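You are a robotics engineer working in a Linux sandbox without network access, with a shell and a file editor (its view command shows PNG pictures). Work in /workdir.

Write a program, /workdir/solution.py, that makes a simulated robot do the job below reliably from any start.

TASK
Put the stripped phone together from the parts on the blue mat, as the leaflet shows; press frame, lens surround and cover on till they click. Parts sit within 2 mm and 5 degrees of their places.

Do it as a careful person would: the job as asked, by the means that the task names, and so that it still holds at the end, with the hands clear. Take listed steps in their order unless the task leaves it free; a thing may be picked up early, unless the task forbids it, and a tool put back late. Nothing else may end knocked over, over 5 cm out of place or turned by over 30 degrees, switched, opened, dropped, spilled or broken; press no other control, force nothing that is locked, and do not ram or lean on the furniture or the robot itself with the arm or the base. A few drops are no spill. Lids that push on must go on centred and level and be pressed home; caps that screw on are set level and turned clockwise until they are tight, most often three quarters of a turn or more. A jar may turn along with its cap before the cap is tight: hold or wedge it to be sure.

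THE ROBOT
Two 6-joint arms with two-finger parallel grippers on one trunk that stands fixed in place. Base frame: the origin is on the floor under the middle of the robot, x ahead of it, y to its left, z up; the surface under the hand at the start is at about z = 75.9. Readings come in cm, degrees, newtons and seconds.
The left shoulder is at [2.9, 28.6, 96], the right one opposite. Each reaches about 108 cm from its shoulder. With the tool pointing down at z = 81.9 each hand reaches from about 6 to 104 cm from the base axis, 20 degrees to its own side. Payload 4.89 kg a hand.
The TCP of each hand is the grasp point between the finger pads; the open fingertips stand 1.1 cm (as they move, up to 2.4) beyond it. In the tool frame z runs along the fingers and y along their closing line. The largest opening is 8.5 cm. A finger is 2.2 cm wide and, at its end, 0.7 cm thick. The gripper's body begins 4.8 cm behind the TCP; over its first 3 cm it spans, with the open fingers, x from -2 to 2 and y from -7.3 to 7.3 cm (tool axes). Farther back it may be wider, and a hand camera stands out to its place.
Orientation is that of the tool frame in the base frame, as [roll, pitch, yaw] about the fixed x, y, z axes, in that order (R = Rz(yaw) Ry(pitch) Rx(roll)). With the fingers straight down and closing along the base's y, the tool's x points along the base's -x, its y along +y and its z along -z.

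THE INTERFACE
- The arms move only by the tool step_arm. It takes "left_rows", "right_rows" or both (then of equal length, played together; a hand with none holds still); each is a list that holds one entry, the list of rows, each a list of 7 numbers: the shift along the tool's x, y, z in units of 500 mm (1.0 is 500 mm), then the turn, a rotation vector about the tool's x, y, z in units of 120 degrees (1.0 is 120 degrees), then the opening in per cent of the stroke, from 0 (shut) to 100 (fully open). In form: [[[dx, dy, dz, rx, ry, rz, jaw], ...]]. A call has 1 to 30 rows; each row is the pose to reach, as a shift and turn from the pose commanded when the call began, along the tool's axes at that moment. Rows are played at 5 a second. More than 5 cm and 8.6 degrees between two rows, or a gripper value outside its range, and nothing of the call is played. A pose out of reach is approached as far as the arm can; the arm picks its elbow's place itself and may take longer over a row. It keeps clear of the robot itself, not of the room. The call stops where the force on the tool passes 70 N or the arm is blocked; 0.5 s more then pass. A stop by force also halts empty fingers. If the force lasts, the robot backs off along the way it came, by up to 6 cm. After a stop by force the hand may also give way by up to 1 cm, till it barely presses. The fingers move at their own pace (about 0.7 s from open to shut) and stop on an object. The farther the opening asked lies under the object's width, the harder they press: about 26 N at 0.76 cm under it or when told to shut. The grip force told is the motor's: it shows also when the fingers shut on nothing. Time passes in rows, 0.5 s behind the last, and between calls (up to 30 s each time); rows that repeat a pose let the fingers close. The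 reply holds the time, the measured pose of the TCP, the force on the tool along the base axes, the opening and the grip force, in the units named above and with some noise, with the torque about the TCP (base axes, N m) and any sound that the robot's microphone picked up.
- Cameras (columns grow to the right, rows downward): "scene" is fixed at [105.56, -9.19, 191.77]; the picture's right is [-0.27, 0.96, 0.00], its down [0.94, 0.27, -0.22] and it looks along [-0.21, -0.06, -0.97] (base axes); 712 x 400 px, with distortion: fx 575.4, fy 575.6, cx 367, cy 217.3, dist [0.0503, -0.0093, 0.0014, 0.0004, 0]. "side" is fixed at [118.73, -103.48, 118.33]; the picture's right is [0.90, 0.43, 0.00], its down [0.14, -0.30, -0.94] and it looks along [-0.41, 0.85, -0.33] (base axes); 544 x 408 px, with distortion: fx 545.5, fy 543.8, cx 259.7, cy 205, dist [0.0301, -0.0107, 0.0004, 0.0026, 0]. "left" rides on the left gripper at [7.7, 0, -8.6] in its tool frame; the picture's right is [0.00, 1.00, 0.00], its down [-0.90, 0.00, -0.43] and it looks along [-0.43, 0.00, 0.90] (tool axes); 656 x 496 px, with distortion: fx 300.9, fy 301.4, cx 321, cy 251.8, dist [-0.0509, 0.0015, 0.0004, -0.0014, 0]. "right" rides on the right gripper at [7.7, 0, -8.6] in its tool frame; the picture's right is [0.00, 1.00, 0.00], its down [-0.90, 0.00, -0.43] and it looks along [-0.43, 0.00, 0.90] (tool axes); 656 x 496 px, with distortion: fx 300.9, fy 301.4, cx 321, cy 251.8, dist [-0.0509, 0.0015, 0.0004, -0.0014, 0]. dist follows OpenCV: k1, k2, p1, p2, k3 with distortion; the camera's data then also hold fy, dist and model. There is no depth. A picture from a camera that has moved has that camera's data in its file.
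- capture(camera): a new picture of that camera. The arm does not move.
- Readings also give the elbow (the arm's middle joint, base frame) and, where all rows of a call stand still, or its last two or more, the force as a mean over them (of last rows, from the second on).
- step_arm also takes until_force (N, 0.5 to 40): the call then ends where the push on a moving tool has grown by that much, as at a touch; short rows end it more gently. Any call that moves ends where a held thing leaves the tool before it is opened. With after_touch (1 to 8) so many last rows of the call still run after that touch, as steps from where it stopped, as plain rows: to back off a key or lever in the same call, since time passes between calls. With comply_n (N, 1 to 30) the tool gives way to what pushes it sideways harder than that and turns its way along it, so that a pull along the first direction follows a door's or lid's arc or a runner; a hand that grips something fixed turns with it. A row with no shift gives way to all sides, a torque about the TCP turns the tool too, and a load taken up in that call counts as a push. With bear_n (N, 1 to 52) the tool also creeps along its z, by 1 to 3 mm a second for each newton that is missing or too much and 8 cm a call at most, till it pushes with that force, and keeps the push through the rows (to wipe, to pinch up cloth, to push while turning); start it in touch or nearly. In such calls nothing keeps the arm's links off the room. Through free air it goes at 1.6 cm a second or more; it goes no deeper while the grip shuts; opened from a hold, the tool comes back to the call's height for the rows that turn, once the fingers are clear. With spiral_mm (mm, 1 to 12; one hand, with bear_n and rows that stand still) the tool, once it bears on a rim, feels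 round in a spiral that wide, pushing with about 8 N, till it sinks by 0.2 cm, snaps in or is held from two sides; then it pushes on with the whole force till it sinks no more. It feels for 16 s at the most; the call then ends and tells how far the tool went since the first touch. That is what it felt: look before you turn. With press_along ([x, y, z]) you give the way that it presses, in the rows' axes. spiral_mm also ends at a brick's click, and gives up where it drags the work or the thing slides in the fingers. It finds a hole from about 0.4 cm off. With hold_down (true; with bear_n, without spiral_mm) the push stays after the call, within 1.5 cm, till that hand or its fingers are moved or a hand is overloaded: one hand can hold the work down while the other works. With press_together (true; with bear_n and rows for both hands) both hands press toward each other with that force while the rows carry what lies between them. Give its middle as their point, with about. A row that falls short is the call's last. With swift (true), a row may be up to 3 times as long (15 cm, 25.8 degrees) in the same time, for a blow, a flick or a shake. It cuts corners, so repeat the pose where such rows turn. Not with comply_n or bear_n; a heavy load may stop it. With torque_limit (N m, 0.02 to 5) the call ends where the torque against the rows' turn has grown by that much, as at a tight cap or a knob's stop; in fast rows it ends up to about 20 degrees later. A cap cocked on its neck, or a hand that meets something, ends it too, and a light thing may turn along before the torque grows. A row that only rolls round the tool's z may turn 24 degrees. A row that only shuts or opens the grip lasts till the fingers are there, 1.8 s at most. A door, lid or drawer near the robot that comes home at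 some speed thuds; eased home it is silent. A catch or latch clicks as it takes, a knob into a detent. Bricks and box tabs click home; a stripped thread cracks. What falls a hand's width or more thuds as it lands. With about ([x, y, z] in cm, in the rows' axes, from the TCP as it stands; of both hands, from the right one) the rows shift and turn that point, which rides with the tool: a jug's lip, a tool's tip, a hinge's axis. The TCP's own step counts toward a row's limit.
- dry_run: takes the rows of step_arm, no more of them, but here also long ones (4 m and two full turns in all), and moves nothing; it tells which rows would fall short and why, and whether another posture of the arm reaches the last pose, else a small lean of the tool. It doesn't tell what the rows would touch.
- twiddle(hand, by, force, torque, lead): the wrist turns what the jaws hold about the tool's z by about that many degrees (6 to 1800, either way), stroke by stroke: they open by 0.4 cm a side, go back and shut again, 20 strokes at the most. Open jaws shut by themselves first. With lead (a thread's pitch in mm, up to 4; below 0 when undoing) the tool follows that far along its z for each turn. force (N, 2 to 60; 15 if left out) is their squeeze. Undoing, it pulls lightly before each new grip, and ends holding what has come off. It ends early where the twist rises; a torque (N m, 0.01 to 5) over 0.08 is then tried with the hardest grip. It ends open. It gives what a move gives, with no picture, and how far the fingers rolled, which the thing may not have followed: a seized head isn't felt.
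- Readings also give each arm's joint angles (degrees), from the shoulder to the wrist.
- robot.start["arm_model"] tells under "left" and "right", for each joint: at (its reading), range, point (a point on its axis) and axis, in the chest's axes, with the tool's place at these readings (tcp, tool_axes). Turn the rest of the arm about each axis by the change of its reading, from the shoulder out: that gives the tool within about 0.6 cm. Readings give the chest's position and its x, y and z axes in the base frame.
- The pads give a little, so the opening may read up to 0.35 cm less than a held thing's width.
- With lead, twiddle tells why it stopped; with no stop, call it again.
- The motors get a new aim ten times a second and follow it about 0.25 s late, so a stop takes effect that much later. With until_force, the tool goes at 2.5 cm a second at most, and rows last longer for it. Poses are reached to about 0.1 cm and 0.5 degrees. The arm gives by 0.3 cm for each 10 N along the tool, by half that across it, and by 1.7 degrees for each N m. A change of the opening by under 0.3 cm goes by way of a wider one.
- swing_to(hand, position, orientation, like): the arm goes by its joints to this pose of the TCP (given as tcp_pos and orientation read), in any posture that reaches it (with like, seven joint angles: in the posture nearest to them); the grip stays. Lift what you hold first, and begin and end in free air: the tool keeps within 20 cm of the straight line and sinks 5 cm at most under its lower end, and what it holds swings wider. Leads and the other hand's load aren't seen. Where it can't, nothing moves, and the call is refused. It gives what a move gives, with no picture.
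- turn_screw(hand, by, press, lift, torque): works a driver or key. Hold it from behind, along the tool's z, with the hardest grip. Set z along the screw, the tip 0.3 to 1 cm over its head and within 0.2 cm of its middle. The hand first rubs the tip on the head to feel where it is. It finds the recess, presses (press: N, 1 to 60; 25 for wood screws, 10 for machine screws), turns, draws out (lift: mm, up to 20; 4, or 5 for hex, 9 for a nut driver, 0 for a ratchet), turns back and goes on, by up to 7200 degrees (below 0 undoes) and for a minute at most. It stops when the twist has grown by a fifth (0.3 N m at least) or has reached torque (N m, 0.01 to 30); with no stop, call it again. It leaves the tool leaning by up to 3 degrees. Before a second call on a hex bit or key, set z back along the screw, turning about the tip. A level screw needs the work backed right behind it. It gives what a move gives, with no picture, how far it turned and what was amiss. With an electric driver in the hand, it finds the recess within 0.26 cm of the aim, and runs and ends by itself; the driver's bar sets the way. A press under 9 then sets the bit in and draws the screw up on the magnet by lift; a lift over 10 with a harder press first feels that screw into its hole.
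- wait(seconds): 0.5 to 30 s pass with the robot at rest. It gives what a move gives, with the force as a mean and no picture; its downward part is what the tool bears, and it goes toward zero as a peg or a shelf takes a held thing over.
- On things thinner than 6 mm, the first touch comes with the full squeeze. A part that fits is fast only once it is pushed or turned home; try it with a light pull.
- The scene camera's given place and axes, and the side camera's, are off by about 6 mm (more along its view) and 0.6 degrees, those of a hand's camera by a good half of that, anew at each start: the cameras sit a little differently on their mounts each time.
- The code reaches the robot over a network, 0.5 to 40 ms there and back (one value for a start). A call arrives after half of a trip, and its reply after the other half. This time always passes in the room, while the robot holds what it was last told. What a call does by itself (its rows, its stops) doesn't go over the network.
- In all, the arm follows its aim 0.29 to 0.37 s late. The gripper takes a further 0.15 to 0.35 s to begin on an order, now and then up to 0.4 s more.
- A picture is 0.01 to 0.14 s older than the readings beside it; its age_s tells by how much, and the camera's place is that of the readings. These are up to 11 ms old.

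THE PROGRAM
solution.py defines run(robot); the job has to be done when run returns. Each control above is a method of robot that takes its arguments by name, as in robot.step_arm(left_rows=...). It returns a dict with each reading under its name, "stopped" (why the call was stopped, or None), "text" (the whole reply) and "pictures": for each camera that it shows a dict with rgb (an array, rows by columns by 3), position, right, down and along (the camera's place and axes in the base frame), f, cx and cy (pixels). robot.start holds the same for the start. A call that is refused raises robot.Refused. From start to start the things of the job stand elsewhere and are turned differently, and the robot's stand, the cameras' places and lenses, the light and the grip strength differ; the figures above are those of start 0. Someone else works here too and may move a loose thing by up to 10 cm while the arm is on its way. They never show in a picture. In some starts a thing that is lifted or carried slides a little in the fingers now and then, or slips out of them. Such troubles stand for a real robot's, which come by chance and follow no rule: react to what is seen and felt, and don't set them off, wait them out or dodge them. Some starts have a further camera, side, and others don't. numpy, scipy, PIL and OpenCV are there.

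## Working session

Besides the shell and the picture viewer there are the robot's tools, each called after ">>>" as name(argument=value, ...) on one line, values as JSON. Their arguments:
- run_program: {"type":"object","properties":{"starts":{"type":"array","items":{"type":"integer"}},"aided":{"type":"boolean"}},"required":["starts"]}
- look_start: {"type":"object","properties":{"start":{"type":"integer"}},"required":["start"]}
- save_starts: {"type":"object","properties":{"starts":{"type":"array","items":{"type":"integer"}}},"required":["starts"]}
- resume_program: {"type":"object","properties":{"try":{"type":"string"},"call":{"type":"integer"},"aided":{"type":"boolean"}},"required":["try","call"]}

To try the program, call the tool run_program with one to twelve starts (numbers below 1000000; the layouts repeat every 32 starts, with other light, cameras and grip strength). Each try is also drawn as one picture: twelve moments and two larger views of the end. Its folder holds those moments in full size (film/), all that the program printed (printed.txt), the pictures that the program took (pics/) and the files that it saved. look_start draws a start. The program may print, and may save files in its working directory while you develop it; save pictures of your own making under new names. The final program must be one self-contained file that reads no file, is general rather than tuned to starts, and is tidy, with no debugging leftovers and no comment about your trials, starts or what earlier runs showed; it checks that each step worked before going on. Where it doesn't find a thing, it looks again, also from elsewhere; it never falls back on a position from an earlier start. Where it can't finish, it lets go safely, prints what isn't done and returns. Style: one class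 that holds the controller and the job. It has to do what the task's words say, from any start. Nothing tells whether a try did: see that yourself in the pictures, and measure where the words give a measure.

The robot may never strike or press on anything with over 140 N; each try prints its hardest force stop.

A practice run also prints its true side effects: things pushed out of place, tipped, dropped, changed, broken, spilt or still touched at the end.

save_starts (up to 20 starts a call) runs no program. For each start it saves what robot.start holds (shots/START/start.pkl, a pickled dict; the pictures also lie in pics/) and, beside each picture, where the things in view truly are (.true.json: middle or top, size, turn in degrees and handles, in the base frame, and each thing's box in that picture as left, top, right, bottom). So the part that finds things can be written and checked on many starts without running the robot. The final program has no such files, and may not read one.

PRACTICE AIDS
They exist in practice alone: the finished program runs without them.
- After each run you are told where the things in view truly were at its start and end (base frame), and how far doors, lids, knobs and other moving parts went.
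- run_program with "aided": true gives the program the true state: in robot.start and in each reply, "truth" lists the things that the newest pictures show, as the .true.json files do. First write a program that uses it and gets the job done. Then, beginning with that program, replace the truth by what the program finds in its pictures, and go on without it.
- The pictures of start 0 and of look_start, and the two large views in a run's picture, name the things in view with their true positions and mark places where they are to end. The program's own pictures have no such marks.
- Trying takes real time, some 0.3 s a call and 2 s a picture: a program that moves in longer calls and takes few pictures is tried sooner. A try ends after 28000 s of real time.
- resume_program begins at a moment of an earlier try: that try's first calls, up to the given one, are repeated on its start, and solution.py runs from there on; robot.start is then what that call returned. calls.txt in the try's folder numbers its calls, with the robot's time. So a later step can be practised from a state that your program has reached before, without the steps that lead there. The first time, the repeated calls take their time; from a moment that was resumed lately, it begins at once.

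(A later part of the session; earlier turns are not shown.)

```bash
cd /workdir/runs; awk '/INSTALL small/{f=1} f' 019_start19/log.txt | grep -v -E "fit |search|refine" | cut -c1-150 | head -64
```

```text
[59] === INSTALL small camera t 121.7
[62]    TRUTH logic board ([78.5, 19.0, 78.3], -90.0, 0, [78.1, 78.5])
[68] locate small camera -> [  8.193 -25.849  -1.029  -3.144  13.326  -2.797] [81.093 -6.949 77.098]
[68]  grasp (array([ -0.333,   0.   ,   2.306,   6.929,  -6.929, -89.806]), 1.23, 0.0)
[72]  feel(2.5) False x3 tips=-1.045 at [  8.243 -25.74 ] [-0.06, 0.12, -0.32] catches 0
[73]  settle x1 err [-0.08   0.038  0.01 ] [ 0.149 -0.18  -0.227] F=0.1
[74]  grip 0.54 -> 1.22 g=34.5 F=[2.3, 0.13, -0.01] tips=-1.116
[76]     TRUTH logic board ([78.5, 18.9, 78.3], -90.0, 0, [78.1, 78.5])
[76]     TRUTH small camera ([81.2, -6.9, 78.7], -93.0, 8, [78.4, 79.0])
[76]  hold [ 0.027 -0.025 -2.336 -6.929  6.929 89.806]
[76] PICK small camera -> True
[76] PUT_IN  -> False
[76]  FREE_SPOT  -> [ 4.5   -8.    -1.62  -0.    -0.    -2.579]
[80]  feel(2.5) True x3 tips=-1.482 at [ 4.175 -7.985] [-1.07, 0.35, 2.09] catches 0
[81]  grip 1.82 -> 1.86 g=0.0 F=[0.56, 0.01, 2.75] tips=-1.455
[82] SET_DOWN  -> None
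[85]    TRUTH small camera ([77.5, 11.0, 76.7], -89.0, 0, [76.5, 76.9])
[91] locate small camera -> [ 4.481 -7.941 -1.319 -0.    -0.     1.438] [77.359 10.955 76.807]
[91]  grasp (array([ 0.   , -0.   ,  2.425,  0.   ,  0.   ,  0.   ]), 1.19, 0.0)
[95]  feel(2.5) False x3 tips=-1.264 at [ 4.52  -7.892] [0.03, -0.28, -0.17] catches 0
[96]  settle x1 err [-0.051  0.029 -0.024] [-0.     0.2    0.108] F=0.4
  [97] TEXT stopped in row 3 (left hand): the held thing left the tool; the commanded pose is now the measured one stopped in row 3 (left hand): the h
[97]  grip 0.54 -> 0.66 g=0.2 F=[-0.57, -0.09, 1.29] tips=-1.204
[98]  grip 1.26 -> 1.26 g=0.1 F=[0.02, 0.16, 0.7] tips=-1.204
[99] PICK small camera -> False
[102]    TRUTH small camera ([77.5, 10.6, 76.7], -87.0, 0, [76.5, 76.9])
[108] locate small camera -> [ 4.491 -8.257 -1.184 -0.    -0.     1.808] [77.369 10.638 76.942]
[108]  grasp (array([ 0.6  ,  0.   ,  2.425,  0.   , -0.   ,  0.   ]), 1.19, 0.0)
[112]  feel(2.5) False x3 tips=-1.134 at [ 5.146 -8.179] [0.13, 0.09, -0.05] catches 0
[114]  settle x2 err [-0.094 -0.011  0.021] [ 0.     0.1   -0.222] F=0.1
[115]  grip 0.54 -> 0.61 g=0.1 F=[-0.05, -0.06, 0.03] tips=-1.152
[116]  grip 1.21 -> 1.2 g=0.0 F=[0.0, 0.07, -0.05] tips=-1.163
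[117] PICK small camera -> False
[126] locate small camera -> [ 4.494 -8.274 -1.227 -0.    -0.     3.739] [77.372 10.621 76.899]
[126]  grasp (array([-0.6  ,  0.   ,  2.425,  0.   ,  0.   , -0.   ]), 1.19, 0.0)
[130]  feel(2.5) False x3 tips=-1.123 at [ 3.878 -8.359] [-0.07, -0.06, 0.01] catches 0
[131]  settle x1 err [-0.017 -0.045 -0.024] [-0.     0.3    0.109] F=-0.1
[132]  grip 0.54 -> 0.63 g=0.0 F=[-0.05, 0.11, 0.15] tips=-1.191
[133]  grip 1.23 -> 1.19 g=0.2 F=[0.1, -0.22, -0.01] tips=-1.202
[134] PICK small camera -> False
[141] SURVEY  -> None
[147]     TRUTH small camera ([82.6, 12.3, 76.7], -99.0, 0, [76.5, 76.9])
[149] locate small camera -> [  6.022  -4.269  -0.792 -32.272  -5.452  -1.275] [78.896 14.628 77.334]
[149]  grasp (array([ 0.   , -0.9  ,  2.425, -0.   ,  0.   , 90.   ]), 1.19, 0.99)
[155]  feel(2.5) True x5 tips=0.078 at [ 5.764 -3.693] [-0.15, -0.03, 2.99] catches 0
[156]  grip 0.84 -> 1.09 g=16.7 F=[-1.59, 0.8, 3.61] tips=0.108
  [157] TEXT stopped in row 4 (left hand): the held thing left the tool; the commanded pose is now the measured one stopped in row 4 (left hand): the 
[157]  !!! LOST small camera [ 6.158 -4.339  0.16  -0.    -0.    -1.205]
[158]  grip 1.53 -> 1.51 g=0.0 F=[0.17, 0.01, -0.05] tips=0.718
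[159] PICK small camera -> False
[168] locate small camera -> [ 5.933 -4.09  -0.739 32.63   0.645 -0.689] [78.806 14.807 77.387]
[168]  grasp (array([  0.   ,  -0.9  ,   2.425,  -0.   ,  -0.   , -90.   ]), 1.19, 0.8)
[173]  feel(2.5) True x4 tips=-0.817 at [ 5.981 -6.17 ] [-0.58, -0.2, 2.08] catches 0
[174]  grip 0.84 -> 1.17 g=20.4 F=[1.38, -1.17, 2.52] tips=-0.847
[176]     TRUTH logic board ([78.4, 19.0, 78.9], -90.0, 2, [78.7, 79.1])
[176]     TRUTH large camera ([81.2, -1.8, 78.2], -90.0, 2, [78.0, 78.4])
[176]     TRUTH small camera ([82.6, 12.3, 77.4], -99.0, 2, [77.2, 77.7])
[176]     TRUTH socket board ([75.2, -1.8, 78.0], -90.0, 2, [77.7, 78.2])
[176]     TRUTH phone loudspeaker ([75.2, -7.3, 78.0], -90.0, 2, [77.7, 78.2])
[176]     TRUTH vibration motor ([68.2, -7.3, 77.8], -90.0, 2, [77.5, 78.0])
[176]     TRUTH phone battery ([70.2, 6.5, 77.8], -90.0, 2, [77.5, 78.2])
[176]     TRUTH inner frame ([72.7, 31.8, 78.0], -90.0, 2, [77.4, 78.6])
[176]     TRUTH lens surround ([68.2, -1.8, 77.8], -90.0, 2, [77.5, 78.1])
[176]     TRUTH teal phone cover ([74.5, 43.3, 77.8], -90.0, 2, [77.5, 78.1])
```

```bash
cd /workdir/runs; awk '/INSTALL small/{f=1} f' 019_start25/log.txt | grep -v -E "fit |search|refine|hardest press of base, trunk or arm so far: 75 N . stops so far: 2$" | cut -c1-150 | head -44; awk '/INSTALL small/{f=1} /INSTALL large/{f=0} f' 019_start14/log.txt | grep -v -E "fit |search|refine" | cut -c1-150 | sed -n 9,32p
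```

```text
[91] === INSTALL small camera t 181.4
[94]    TRUTH logic board ([88.5, 4.0, 78.3], -90.0, 0, [78.1, 78.5])
[100] locate small camera -> [  8.616 -25.718  -0.82   -0.      0.     -0.131] [ 91.301 -21.817  77.332]
[100]  grasp (array([ -0.593,   1.027,   1.991, -56.817,  32.803, 109.144]), 1.63, 0.0)
[104]  feel(2.5) False x3 tips=-1.117 at [  8.003 -24.622] [-0.08, 0.05, -0.17] catches 0
[105]  settle x1 err [-0.021  0.078  0.022] [-0.04   0.1    0.028] F=-0.1
[106]  grip 0.54 -> 1.53 g=18.9 F=[-0.03, 0.04, 0.18] tips=-1.231
[108]     TRUTH small camera ([91.3, -21.8, 78.6], -88.0, 2, [78.4, 78.8])
[108]  hold [   0.897   -0.008   -2.23    56.781  -32.821 -109.07 ]
[108] PICK small camera -> True
[108] PUT_IN  -> False
[108]  FREE_SPOT  -> [ 2.    -7.    -1.62  -0.     0.    -0.099]
[113]  feel(2.5) True x4 tips=-1.791 at [ 1.305 -5.821] [-0.39, -0.13, 4.32] catches 0
[114]  grip 2.13 -> 2.05 g=0.0 F=[-1.02, -1.58, 1.12] tips=-1.750
[115] SET_DOWN  -> None
[118]    TRUTH small camera ([84.7, -3.0, 76.7], -81.0, 0, [76.5, 76.9])
[124] locate small camera -> [ 1.959 -6.962 -1.62  -0.     0.     8.227] [84.749 -3.023 76.532]
[124]  grasp (array([ 0.   , -0.   ,  2.425,  0.   ,  0.   , -0.   ]), 1.19, 0.0)
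[127]  feel(2.5) True x2 tips=-1.350 at [ 1.924 -6.967] [0.36, -1.1, 2.34] catches 0
[128]  grip 2.59 -> 2.54 g=0.0 F=[1.14, -2.6, 2.19] tips=-1.316
[129] PICK small camera -> False
[132]    TRUTH phone battery ([80.3, -8.6, 77.5], -91.0, 0, [77.3, 77.7])
[138] locate small camera -> [  6.327  -3.93   -0.42   27.299 -14.389   8.233] [89.134 -0.016 77.732]
[138]  grasp (array([  -1.004,   -0.366,    2.101,   68.229,   12.031, -146.317]), 1.53, 0.68)
  [140] TEXT stopped in row 4 (left hand): the arm was blocked (forearm on something outside); the commanded pose is now the measured one the left for
[140] PICK small camera -> False
  [141] TEXT stopped in row 2 (left hand): the arm was blocked (forearm on something outside); the commanded pose is now the measured one the left for
[142]    TRUTH logic board ([88.8, 3.7, 78.3], -90.0, 0, [78.1, 78.5])
[142]    TRUTH large camera ([91.7, -17.2, 77.5], -90.0, 0, [77.3, 77.7])
[142]    TRUTH small camera ([85.1, -3.4, 76.7], -81.0, 0, [76.5, 76.9])
[142]    TRUTH socket board ([85.7, -17.2, 77.5], -90.0, 0, [77.3, 77.7])
[142]    TRUTH phone loudspeaker ([85.7, -22.7, 77.5], -90.0, 0, [77.3, 77.7])
[142]    TRUTH vibration motor ([78.7, -22.7, 77.5], -90.0, 0, [77.3, 77.7])
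[142]    TRUTH phone battery ([80.6, -9.0, 77.5], -91.0, 0, [77.3, 77.7])
[142]    TRUTH inner frame ([83.1, 16.4, 77.6], -90.0, 0, [77.3, 77.9])
[142]    TRUTH lens surround ([78.7, -17.2, 77.5], -90.0, 0, [77.3, 77.8])
[142]    TRUTH teal phone cover ([84.9, 27.9, 77.4], -90.0, 0, [77.3, 77.4])
[142]    TRUTH phone chassis ([83.1, 3.6, 78.2], -90.0, 0, [77.9, 78.4])
[142]    TRUTH blue repair mat ([83.1, 3.6, 77.1], -90.0, 0, [75.9, 78.3])
[147] locate small camera -> [ 6.529 -4.432 -0.614 26.565  4.788 -3.19 ] [89.334 -0.519 77.538]
[147]  grasp (array([ -1.17 ,   0.206,   1.992, -78.956,   6.908, 151.672]), 1.38, 0.58)
[153]  feel(2.5) True x4 tips=-0.433 at [ 5.56  -5.116] [-0.01, -0.13, 2.83] catches 0
[154]  grip 0.84 -> 0.87 g=0.5 F=[1.82, -1.69, 5.96] tips=-0.229
[155]  grip 1.47 -> 1.5 g=0.1 F=[-0.09, 0.09, 0.28] tips=-0.232
[104]  hold [  0.712   0.015  -2.288 -46.555  -0.01  173.848]
[104] PICK small camera -> True
[104] PUT_IN  -> False
[104]  FREE_SPOT  -> [ 4.5  -8.   -1.62 -0.    0.   -0.55]
[108]  feel(2.5) True x3 tips=-1.415 at [ 4.005 -7.951] [-0.58, 2.14, 3.5] catches 0
[109]  grip 1.82 -> 1.78 g=0.0 F=[0.26, -0.03, 0.22] tips=-1.410
[110] SET_DOWN  -> None
[114]    TRUTH small camera ([87.3, 6.1, 76.7], -91.0, 0, [76.5, 76.9])
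[120] locate small camera -> [ 6.245 -3.975 -0.382 28.438 -8.458  4.663] [89.021 10.065 77.746]
[120]  grasp (array([  0.   ,   0.   ,   2.425,   0.   ,  -0.   , -90.   ]), 1.19, 0.65)
[125]  feel(2.5) True x4 tips=0.007 at [ 5.939 -5.103] [0.06, 0.4, 3.86] catches 0
[126]  grip 0.84 -> 0.95 g=5.1 F=[-3.8, -0.07, 4.11] tips=-0.031
  [127] TEXT stopped in row 4 (left hand): the held thing left the tool; the commanded pose is now the measured one stopped in row 4 (left hand): the 
[127]  !!! LOST small camera [ 6.253 -4.002  0.16  -0.     0.     4.677]
[128]  grip 1.36 -> 1.38 g=0.1 F=[0.24, -0.02, -0.01] tips=0.186
[129] PICK small camera -> False
[132]    TRUTH small camera ([87.4, 6.1, 76.7], -91.0, 0, [76.5, 76.9])
[138] locate small camera -> [ 4.55  -7.917 -1.62  -0.     0.    -1.245] [87.324  6.124 76.508]
[138]  grasp (array([ 0.   , -0.   ,  2.425, -0.   ,  0.   , -0.   ]), 1.19, 0.0)
[142]  feel(2.5) False x3 tips=-1.462 at [ 4.601 -7.929] [-0.16, 0.12, -0.03] catches 0
[143]  settle x1 err [ 0.04  -0.012 -0.012] [-0.1    0.2    0.129] F=0.6
[144]  grip 0.54 -> 1.2 g=32.3 F=[-0.07, -0.08, -0.06] tips=-1.612
[146]     TRUTH small camera ([87.3, 6.2, 77.8], -91.0, 3, [77.6, 78.1])
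[146]  hold [-0.01  -0.001 -2.412  0.001 -0.033 -0.046]
```

```bash
cd /workdir; ls; ls dev; wc -l dev/job.py; sed -n 1,330p dev/job.py
```

```text
dev
pics
runs
shots
solution.py
start0
__pycache__
ba.py
base.py
cam.py
cfg.json
corr5.npy
dbg.py
exp1.py
exp2.py
exp3.py
exp4.py
exp5.py
exp6.py
exp7.py
job.py
job_v1.py
job_v2.py
kin.py
matches.pkl
measure.py
mk.py
mont.py
show.py
1001 dev/job.py
"""Rebuilds the stripped phone on the blue mat with the left arm and its camera.

Lengths are in cm, angles in degrees, poses are 4 x 4 matrices in the base frame. In the frame of a
part, x points to the top end of the phone, y to its left, and the origin is the middle of its underside.
"""
from collections import namedtuple
from functools import lru_cache

import cv2
import numpy as np
from scipy import fft
from scipy.spatial.transform import Rotation

# A rounded rectangle at height z on a part: a flat "mark", the rim of a "hole" or the outline of a "body".
Shape = namedtuple("Shape", "kind x y half_x half_y radius z colour", defaults=(None,))
# base: the part that carries it; seat: its place there; rim: how high above the seat its pocket begins;
# tips: how high above its underside the fingertips grip; turns: how many ways round it looks the same;
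# presses: the spots (x, y, z) where it is pushed home; clicks: whether it snaps in.
Part = namedtuple("Part", "name shapes base seat rim tips turns presses clicks",
                  defaults=(None, None, 0.3, 0.0, 1, (), False))
View = namedtuple("View", "rgb gain lens camera tool opening")

BLUE, SHADE, BLACK, DARK = (52, 122, 192), (30, 80, 140), (35, 36, 42), (62, 65, 74)
GREY, SILVER, GOLD, CREAM = (140, 148, 158), (195, 203, 210), (205, 180, 105), (190, 198, 165)

CHASSIS = Part("chassis", (
    Shape("mark", 0, 0, 7.96, 3.56, 0.8, 0.3, GREY),
    Shape("mark", -0.85, 0, 4.1, 2.8, 0.2, 0, DARK),
    Shape("mark", -0.85, -1.5, 3.52, 0.565, 0.15, 0, CREAM),
    Shape("mark", -0.85, 1.5, 3.52, 0.565, 0.15, 0, CREAM),
    Shape("mark", 5.7, -0.8, 1.3, 1.7, 0.2, 0, (200, 130, 70)),
    Shape("mark", 4.86, 2.0, 0.4, 0.4, 0.4, 0, BLACK),
    Shape("mark", 6.61, 2.0, 0.5, 0.5, 0.5, 0, BLACK),
    Shape("mark", -6.05, -2.69, 0.4, 0.4, 0.4, 0, DARK),
    Shape("mark", -6.5, 2.3, 0.8, 0.8, 0.2, 0, (85, 88, 98))))
BOARD = Part("logic board", (
    Shape("body", 0, 0, 2.0, 3.335, 0.6, 0.2, (35, 85, 130)),
    Shape("mark", 0, 2.0, 1.9, 1.01, 0.3, 0.22, BLACK),
    Shape("hole", -0.87, 2.0, 0.64, 0.64, 0.03, 0.22, SHADE),
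    Shape("hole", 0.88, 2.0, 0.745, 0.745, 0.03, 0.22, SHADE),
    Shape("mark", 0.54, -2.05, 0.95, 0.845, 0.03, 0.29, SILVER),
    Shape("mark", 0.09, -0.15, 1.3, 0.845, 0.03, 0.29, SILVER),
    Shape("mark", -1.57, -1.9, 0.2, 0.69, 0.03, 0.29, CREAM)),
    CHASSIS, (5.745, 0, 0), presses=((0, -0.15, 0.325),))
SMALL_CAMERA = Part("small camera", (
    Shape("body", 0, 0, 0.595, 0.595, 0.1, 0.32, BLACK),),
    BOARD, (-0.87, 2.0, 0), turns=4, presses=((-0.1, 0, 0.435),))
LARGE_CAMERA = Part("large camera", (
    Shape("body", 0, 0, 0.705, 0.705, 0.12, 0.34, (115, 125, 130)),
    Shape("mark", 0, 0, 0.555, 0.555, 0.555, 0.365, BLACK)),
    BOARD, (0.88, 2.0, 0), turns=4, presses=((0.15, 0, 0.42),))
SOCKET = Part("socket board", (
    Shape("body", 0, 0, 1.145, 1.41, 0.15, 0.2, (45, 110, 70)),
    Shape("mark", -0.79, 0.4, 0.34, 0.41, 0.03, 0.355, SILVER),
    Shape("mark", 0.8, -0.1, 0.195, 0.9, 0.03, 0.33, SILVER),
    Shape("mark", -0.71, -0.8, 0.19, 0.19, 0.03, 0.32, GOLD)),
    CHASSIS, (-6.6, -0.375, 0), presses=((0, 0, 0.425),))
MOTOR = Part("vibration motor", (
    Shape("body", 0, 0, 0.62, 0.62, 0.2, 0.37, GOLD),),
    CHASSIS, (-6.05, -2.69, 0), turns=4, presses=((0, 0, 0.385),))
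SPEAKER = Part("loudspeaker", (
    Shape("body", 0, 0, 1.145, 1.02, 0.1, 0.37, DARK),
    Shape("mark", 0.3, 0, 0.605, 0.75, 0.03, 0.39, SILVER)),
    CHASSIS, (-6.6, 2.32, 0), tips=0.03, presses=((0, 0, 0.415),))
BATTERY = Part("battery", (
    Shape("body", 0, 0, 4.28, 2.935, 0.2, 0.39, (48, 50, 58)),
    Shape("mark", 3.98, 0, 0.3, 2.92, 0.03, 0.395, (215, 185, 55))),
    CHASSIS, (-0.85, 0, 0), tips=-0.04, presses=((0, 0, 0.43),))
FRAME = Part("inner frame", (
    Shape("body", 0, 0, 8.2, 3.8, 1.0, 0.62, (55, 75, 115)),
    Shape("mark", 0, 0, 8.03, 3.63, 0.85, 0.625, (115, 155, 210)),
    Shape("hole", -1.0, 0, 4.595, 3.63, 0.03, 0.625, SHADE),
    Shape("hole", 5.745, 2.0, 1.735, 1.085, 0.05, 0.625, SHADE),
    Shape("mark", 5.2, -1.0, 0.8, 1.3, 0.2, 0.635, DARK),
    Shape("mark", -7.0, -1.98, 0.355, 0.61, 0.05, 0.635, (185, 205, 230))),
    CHASSIS, (0, 0, -0.07), rim=0.4, tips=0.05, presses=((5.2, -0.5, 0.66), (-6.7, 0, 0.66)), clicks=True)
SURROUND = Part("lens surround", (
    Shape("body", 0, 0, 1.95, 1.3, 0.6, 0.38, (105, 115, 135)),
    Shape("mark", 0, 0, 1.75, 1.1, 0.45, 0.4, (25, 26, 30)),
    Shape("mark", 0.84, 0, 0.735, 0.735, 0.735, 0.435, (95, 125, 170)),
    Shape("mark", 0.84, 0, 0.5, 0.5, 0.5, 0.435, DARK),
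    Shape("mark", -0.105, -0.645, 0.17, 0.17, 0.17, 0.4, SILVER)),
    FRAME, (5.745, 2.0, 0.52), rim=0.1, tips=0.06, presses=((0, 0, 0.47),), clicks=True)
COVER = Part("cover", (
    Shape("body", 0, 0, 8.12, 3.72, 1.0, 0.11, (40, 135, 125)),
    Shape("hole", 5.75, 2.0, 1.99, 1.335, 0.6, 0.11, SHADE)),
    FRAME, (0, 0, 0.62), rim=0.3, tips=-0.16, presses=((0, 0, 0.17), (-6, 0, 0.17), (5.5, -1.5, 0.17)), clicks=True)
LEAFLET = (BOARD, SMALL_CAMERA, LARGE_CAMERA, SOCKET, MOTOR, SPEAKER, BATTERY, FRAME, SURROUND, COVER)

# Heights against the floor of the chassis: the mat, and the pads on it that hold the parts.
MAT_LEVEL, PAD_LEVEL = -1.62, -0.82
MAT_HALF = np.array([12.5, 30.0])
# How far from the middle of the mat the hand may turn round with room to spare.
VIEW_HALF = 24.8
# The fixture with its stops and the empty chassis, as blocks; the bars that carry the frame.
FIXTURE = Shape("body", 0, 0, 9.3, 4.7, 0, -0.24)
HOUSING = (FIXTURE, *(Shape("body", x, y, half_x, half_y, 0, z) for x, y, half_x, half_y, z in (
    (6.1, 0, 0.7, 4.7, 0.16), (-6.1, 0, 0.7, 4.7, 0.16), (0, 0, 9.3, 1.8, -0.01), (0, 0, 8.2, 3.8, 0),
    (5.7, 0, 2.25, 3.56, 0.3), (-6.55, 0, 1.4, 3.56, 0.3), (0, 3.28, 7.9, 0.3, 0.3), (0, -3.28, 7.9, 0.3, 0.3))))
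BARS = tuple(Shape("body", x, 0, 0.4, 4.4, 0, 0) for x in (-5.6, 5.6))
WORK_CENTRE, WORK_REACH = (72.0, 15.0, 78.1), (25, 30)

STROKE = 8.5
FINGER_HALF, FINGER_THICK, FINGER_GAP = 1.1, 0.75, 0.4
# The arm's stiffness in N per cm, and the force in N of a light touch.
STIFFNESS, TOUCH = 22.0, 2.5
# How far from its due height a part may be felt and still be in.
FLUSH = 0.095
DOWN = np.diag([-1.0, 1.0, -1.0, 1.0])
# How far a fit may take a pose: x, y, z, and the turns about them.
SLIDING = (1.0, 1.0, 1e-3, 1e-3, 1e-3, 10.0)
LEVEL = (1.0, 1.0, 1.0, 1e-3, 1e-3, 10.0)
FREE = (1.0, 1.0, 1.0, 10.0, 10.0, 10.0)


class PhoneRebuild:
    """The arm's controller, the vision and the job."""

    def __init__(self, robot):
        self.robot = robot
        self.reading = robot.start
        self.bias = np.zeros(3)
        self.bias_samples = []
        self.aim = self.tool()
        self.opening = STROKE
        self.mount = self.shift(7.68, 0, -8.58) @ self.turn(y=-25.47) @ self.turn(z=90)
        self.mount_fix = np.eye(4)
        self.mat = None
        self.poses = {}
        self.pads = []
        self.done = []
        self.held = self.hold = None
        self.failed_grasps = []
        self.catches = 0
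        self.disturbed = False

    # ---- geometry

    @staticmethod
    def shift(x=0.0, y=0.0, z=0.0):
        pose = np.eye(4)
        pose[:3, 3] = x, y, z
        return pose

    @staticmethod
    def turn(x=0.0, y=0.0, z=0.0):
        pose = np.eye(4)
        pose[:3, :3] = Rotation.from_rotvec([x, y, z], degrees=True).as_matrix()
        return pose

    @classmethod
    def motion(cls, step):
        return cls.shift(*step[:3]) @ cls.turn(*step[3:])

    @staticmethod
    def offset(pose, goal):
        """Shift and rotation vector from pose to goal, along the axes of pose."""
        change = np.linalg.inv(pose) @ goal
        return np.r_[change[:3, 3], Rotation.from_matrix(change[:3, :3]).as_rotvec(degrees=True)]

    @staticmethod
    def apply(pose, points):
        return np.asarray(points, float) @ pose[:3, :3].T + pose[:3, 3]

    @staticmethod
    def yaw(pose):
        return np.degrees(np.arctan2(pose[1, 0] - pose[0, 1], pose[0, 0] + pose[1, 1]))

    @staticmethod
    def tilt(pose):
        return np.degrees(np.arccos(min(1.0, abs(pose[2, 2]))))

    @classmethod
    def levelled(cls, pose, z=None):
        return cls.shift(pose[0, 3], pose[1, 3], pose[2, 3] if z is None else z) @ cls.turn(z=cls.yaw(pose))

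    @staticmethod
    def fingertip(opening):
        """How far the fingertips stand beyond the TCP."""
        return float(np.sqrt(5.5 ** 2 - (opening / 2 - 0.66) ** 2) - 3.075)

    # ---- the arm

    def tool(self):
        pose = self.shift(*(np.array(self.reading["left_tcp_pos"]) + self.bias))
        pose[:3, :3] = Rotation.from_euler("xyz", self.reading["left_orientation"], degrees=True).as_matrix()
        return pose

    def width(self):
        return self.reading["left_grip_width"]

    def push(self):
        """The upward force on the tool."""
        return self.reading.get("left_mean force", self.reading["left_force"])[2]

    def posture(self, pose):
        """For a pose of the tool: how much farther the arm could stretch, its heading, and its last joint."""
        model = self.robot.start["arm_model"]["left"]
        points, axes = np.array(model["point"]), np.array(model["axis"])
        aside = abs((points[5] - points[0]) @ axes[1])
        links = sum(np.linalg.norm(np.cross(points[b] - points[a], axes[1])) for a, b in ((1, 3), (3, 4)))
        wrist_link = abs((points[6] - points[5]) @ axes[5])
        hand = abs((np.array(model["tcp"]) - points[5]) @ axes[6])
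        wrist = self.apply(pose, (0, 0, -hand)) - points[0] - self.robot.start["chest position"]
        heading = np.arctan2(wrist[1], wrist[0]) + np.arcsin(min(1.0, aside / np.hypot(*wrist[:2])))
        ahead = np.array([np.cos(heading), np.sin(heading), 0.0])
        link = np.cross((ahead[1], -ahead[0], 0.0), pose[:3, 2])
        wrist -= wrist_link * link / np.linalg.norm(link)
        roll = np.arctan2(-link @ pose[:3, 1], -link @ pose[:3, 0])
        return links - np.hypot(wrist @ ahead, wrist[2]), np.degrees(heading), np.degrees(roll)

    def allowed(self, pose):
        """Whether the arm reaches a pose, with the camera clear of what stands on and beside the mat."""
        slack, _, roll = self.posture(pose)
        camera = self.apply(np.linalg.inv(self.mat) @ pose, self.mount[:3, 3])
        return slack > 0.8 and abs(roll) < 171 and abs(camera[1]) < MAT_HALF[1] + 1 and camera[2] > 4

    def twist(self, pose):
        """The turn of the tool about its axis, counted within the range of the last joint, and its lean."""
        near = sum(self.posture(pose)[1:])
        twist = (self.yaw(pose @ DOWN) - near + 180) % 360 - 180 + near
        return twist, Rotation.from_matrix((pose @ DOWN @ self.turn(z=-twist))[:3, :3]).as_rotvec(degrees=True)

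    def line(self, start, goal, step):
        (twist0, lean0), (twist1, lean1) = self.twist(start), self.twist(goal)
        travel = goal[:3, 3] - start[:3, 3]
        angle = abs(twist1 - twist0) + np.linalg.norm(lean1 - lean0)
        count = max(1, int(np.ceil(max(np.linalg.norm(travel) / step, angle / 7.5))))
        return [self.shift(*(start[:3, 3] + share * travel)) @ self.turn(*(lean0 + share * (lean1 - lean0)))
                @ self.turn(z=twist0 + share * (twist1 - twist0)) @ DOWN
                for share in np.arange(1, count + 1) / count]

    def go(self, *goals, opening=None, step=3.0, rest=1):
        """Moves through the goals in straight lines. Tells whether the arm got through unhindered."""
        if opening is not None:
            self.opening = float(np.clip(opening, 0, STROKE))
        path = [self.aim]
        for goal in goals:
            path += self.line(path[-1], goal, step)
        path = path[1:] + [path[-1]] * rest
        for first in range(0, len(path), 30):
            chunk = path[first:first + 30]
            rows = [[*(self.offset(self.aim, pose) / (50, 50, 50, 120, 120, 120)).tolist(),
                     100 * self.opening / STROKE] for pose in chunk]
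            self.reading = self.robot.step_arm(left_rows=[rows])
            self.aim = chunk[-1]
            if not self.attend():
                self.aim = self.tool()
                return False
        return True

    def listen(self, reply):
        heard = " ".join(line for line in reply["text"].splitlines() if "heard" in line)
        self.catches += heard.count("snap") + heard.count("click") - heard.count("pop")

    def attend(self):
        """Notes the sounds of a move and the loss of a held part. Tells whether all went as planned."""
        self.listen(self.reading)
        if self.held and self.reading["left_finger_force"] < 2:
            self.poses[self.held.name] = self.resting(self.held, self.tool() @ self.hold)
            self.held = None
            return False
        short = "out of reach" in self.reading["text"] and np.abs(self.offset(self.aim, self.tool())[:3]).max() > 0.25
        return not self.reading["stopped"] and not short

    def grip(self, opening):
        return self.go(opening=opening, rest=3)

    def fingers(self, width, gap=0.0):
        """The corners of the fingertips, about the middle between them."""
        return np.array([(x, sign * (width / 2 + y), 0) for x in (-FINGER_HALF, 0, FINGER_HALF)
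                         for y in (0.1, gap + FINGER_THICK) for sign in (-1, 1)])

    def travel(self, goal, opening=None):
        """Goes to the goal over all that stands on the mat. A part is carried slowly, and low lest it fall far."""
        step, room, floor = (2.0, 0.45, PAD_LEVEL + 0.3) if self.held else (3.0, 1.2, 0.5)
        points = self.fingers(self.width()) + (0, 0, self.fingertip(self.width() if self.held else 1.3))
        if self.held:
            points = np.vstack([points, self.apply(self.hold, self.footprint(self.held))])
        route, heights = [self.aim] + self.line(self.aim, goal, 0.9 * step), []
        for pose in route:
            lowest = self.apply(pose, points)
            ground = np.maximum(self.ground(lowest, self.held, 2.5), self.mat[2, 3] + floor)
            heights.append(pose[2, 3] + max(0.0, (ground + room - lowest[:, 2]).max()))
        heights = np.minimum(np.maximum.accumulate(heights), np.maximum.accumulate(heights[::-1])[::-1])
        route = [self.shift(z=height - pose[2, 3]) @ pose for height, pose in zip(heights, route)]
        if opening is not None and heights[0] > self.aim[2, 3] + 0.1 and not self.go(route[0], rest=0):
            return False
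        return self.go(*route, goal, opening=opening, step=step, rest=2)

    def settle(self, goal, across, along, tries=16):
        """The joints stick and slip, so the goal is approached anew till the reading is near enough."""
        trim = np.zeros(3)
        for attempt in range(tries):
            target = self.shift(*trim) @ goal
            if not self.go(*([self.shift(z=0.3) @ target] if attempt else []), target, step=0.4, rest=2):
                return False
            error = goal[:3, 3] - self.tool()[:3, 3]
            if self.push() > TOUCH / 2:
                error[2] = 0
            ease = 1 + max(0, attempt - 7) / 4
            if np.abs(error[:2]).max() < across * ease and abs(error[2]) < along * ease:
                break
            trim += 0.35 * error
        return True

    def feel(self, lowest, force):
        """Sinks in small steps till it meets about that force, at most to the lowest height. Tells if it met it."""
        while self.push() < 0.65 * force and self.aim[2, 3] > lowest + 0.01:
            step = min(0.06 + (force - self.push()) / STIFFNESS, self.aim[2, 3] - lowest)
            if not self.go(self.shift(z=-step) @ self.aim, step=0.4, rest=3):
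                break
        return self.push() >= 0.65 * force

    def tip_height(self):
        return self.tool()[2, 3] - self.fingertip(self.width())

    def ease_off(self):
        force = self.push()
        if force > TOUCH / 2:
            self.go(self.shift(z=force / STIFFNESS + 0.15) @ self.aim, step=0.05 + force / 100, rest=0)

    # ---- pictures

    def view_of(self, picture, on_hand):
        camera = self.shift(*picture["position"])
        left, _, right = np.linalg.svd(np.column_stack([picture[axis] for axis in ("right", "down", "along")]))
        camera[:3, :3] = left @ right
        lens = (picture["f"], picture.get("fy", picture["f"]), picture["cx"], picture["cy"],
                *picture.get("dist", np.zeros(5)))
```

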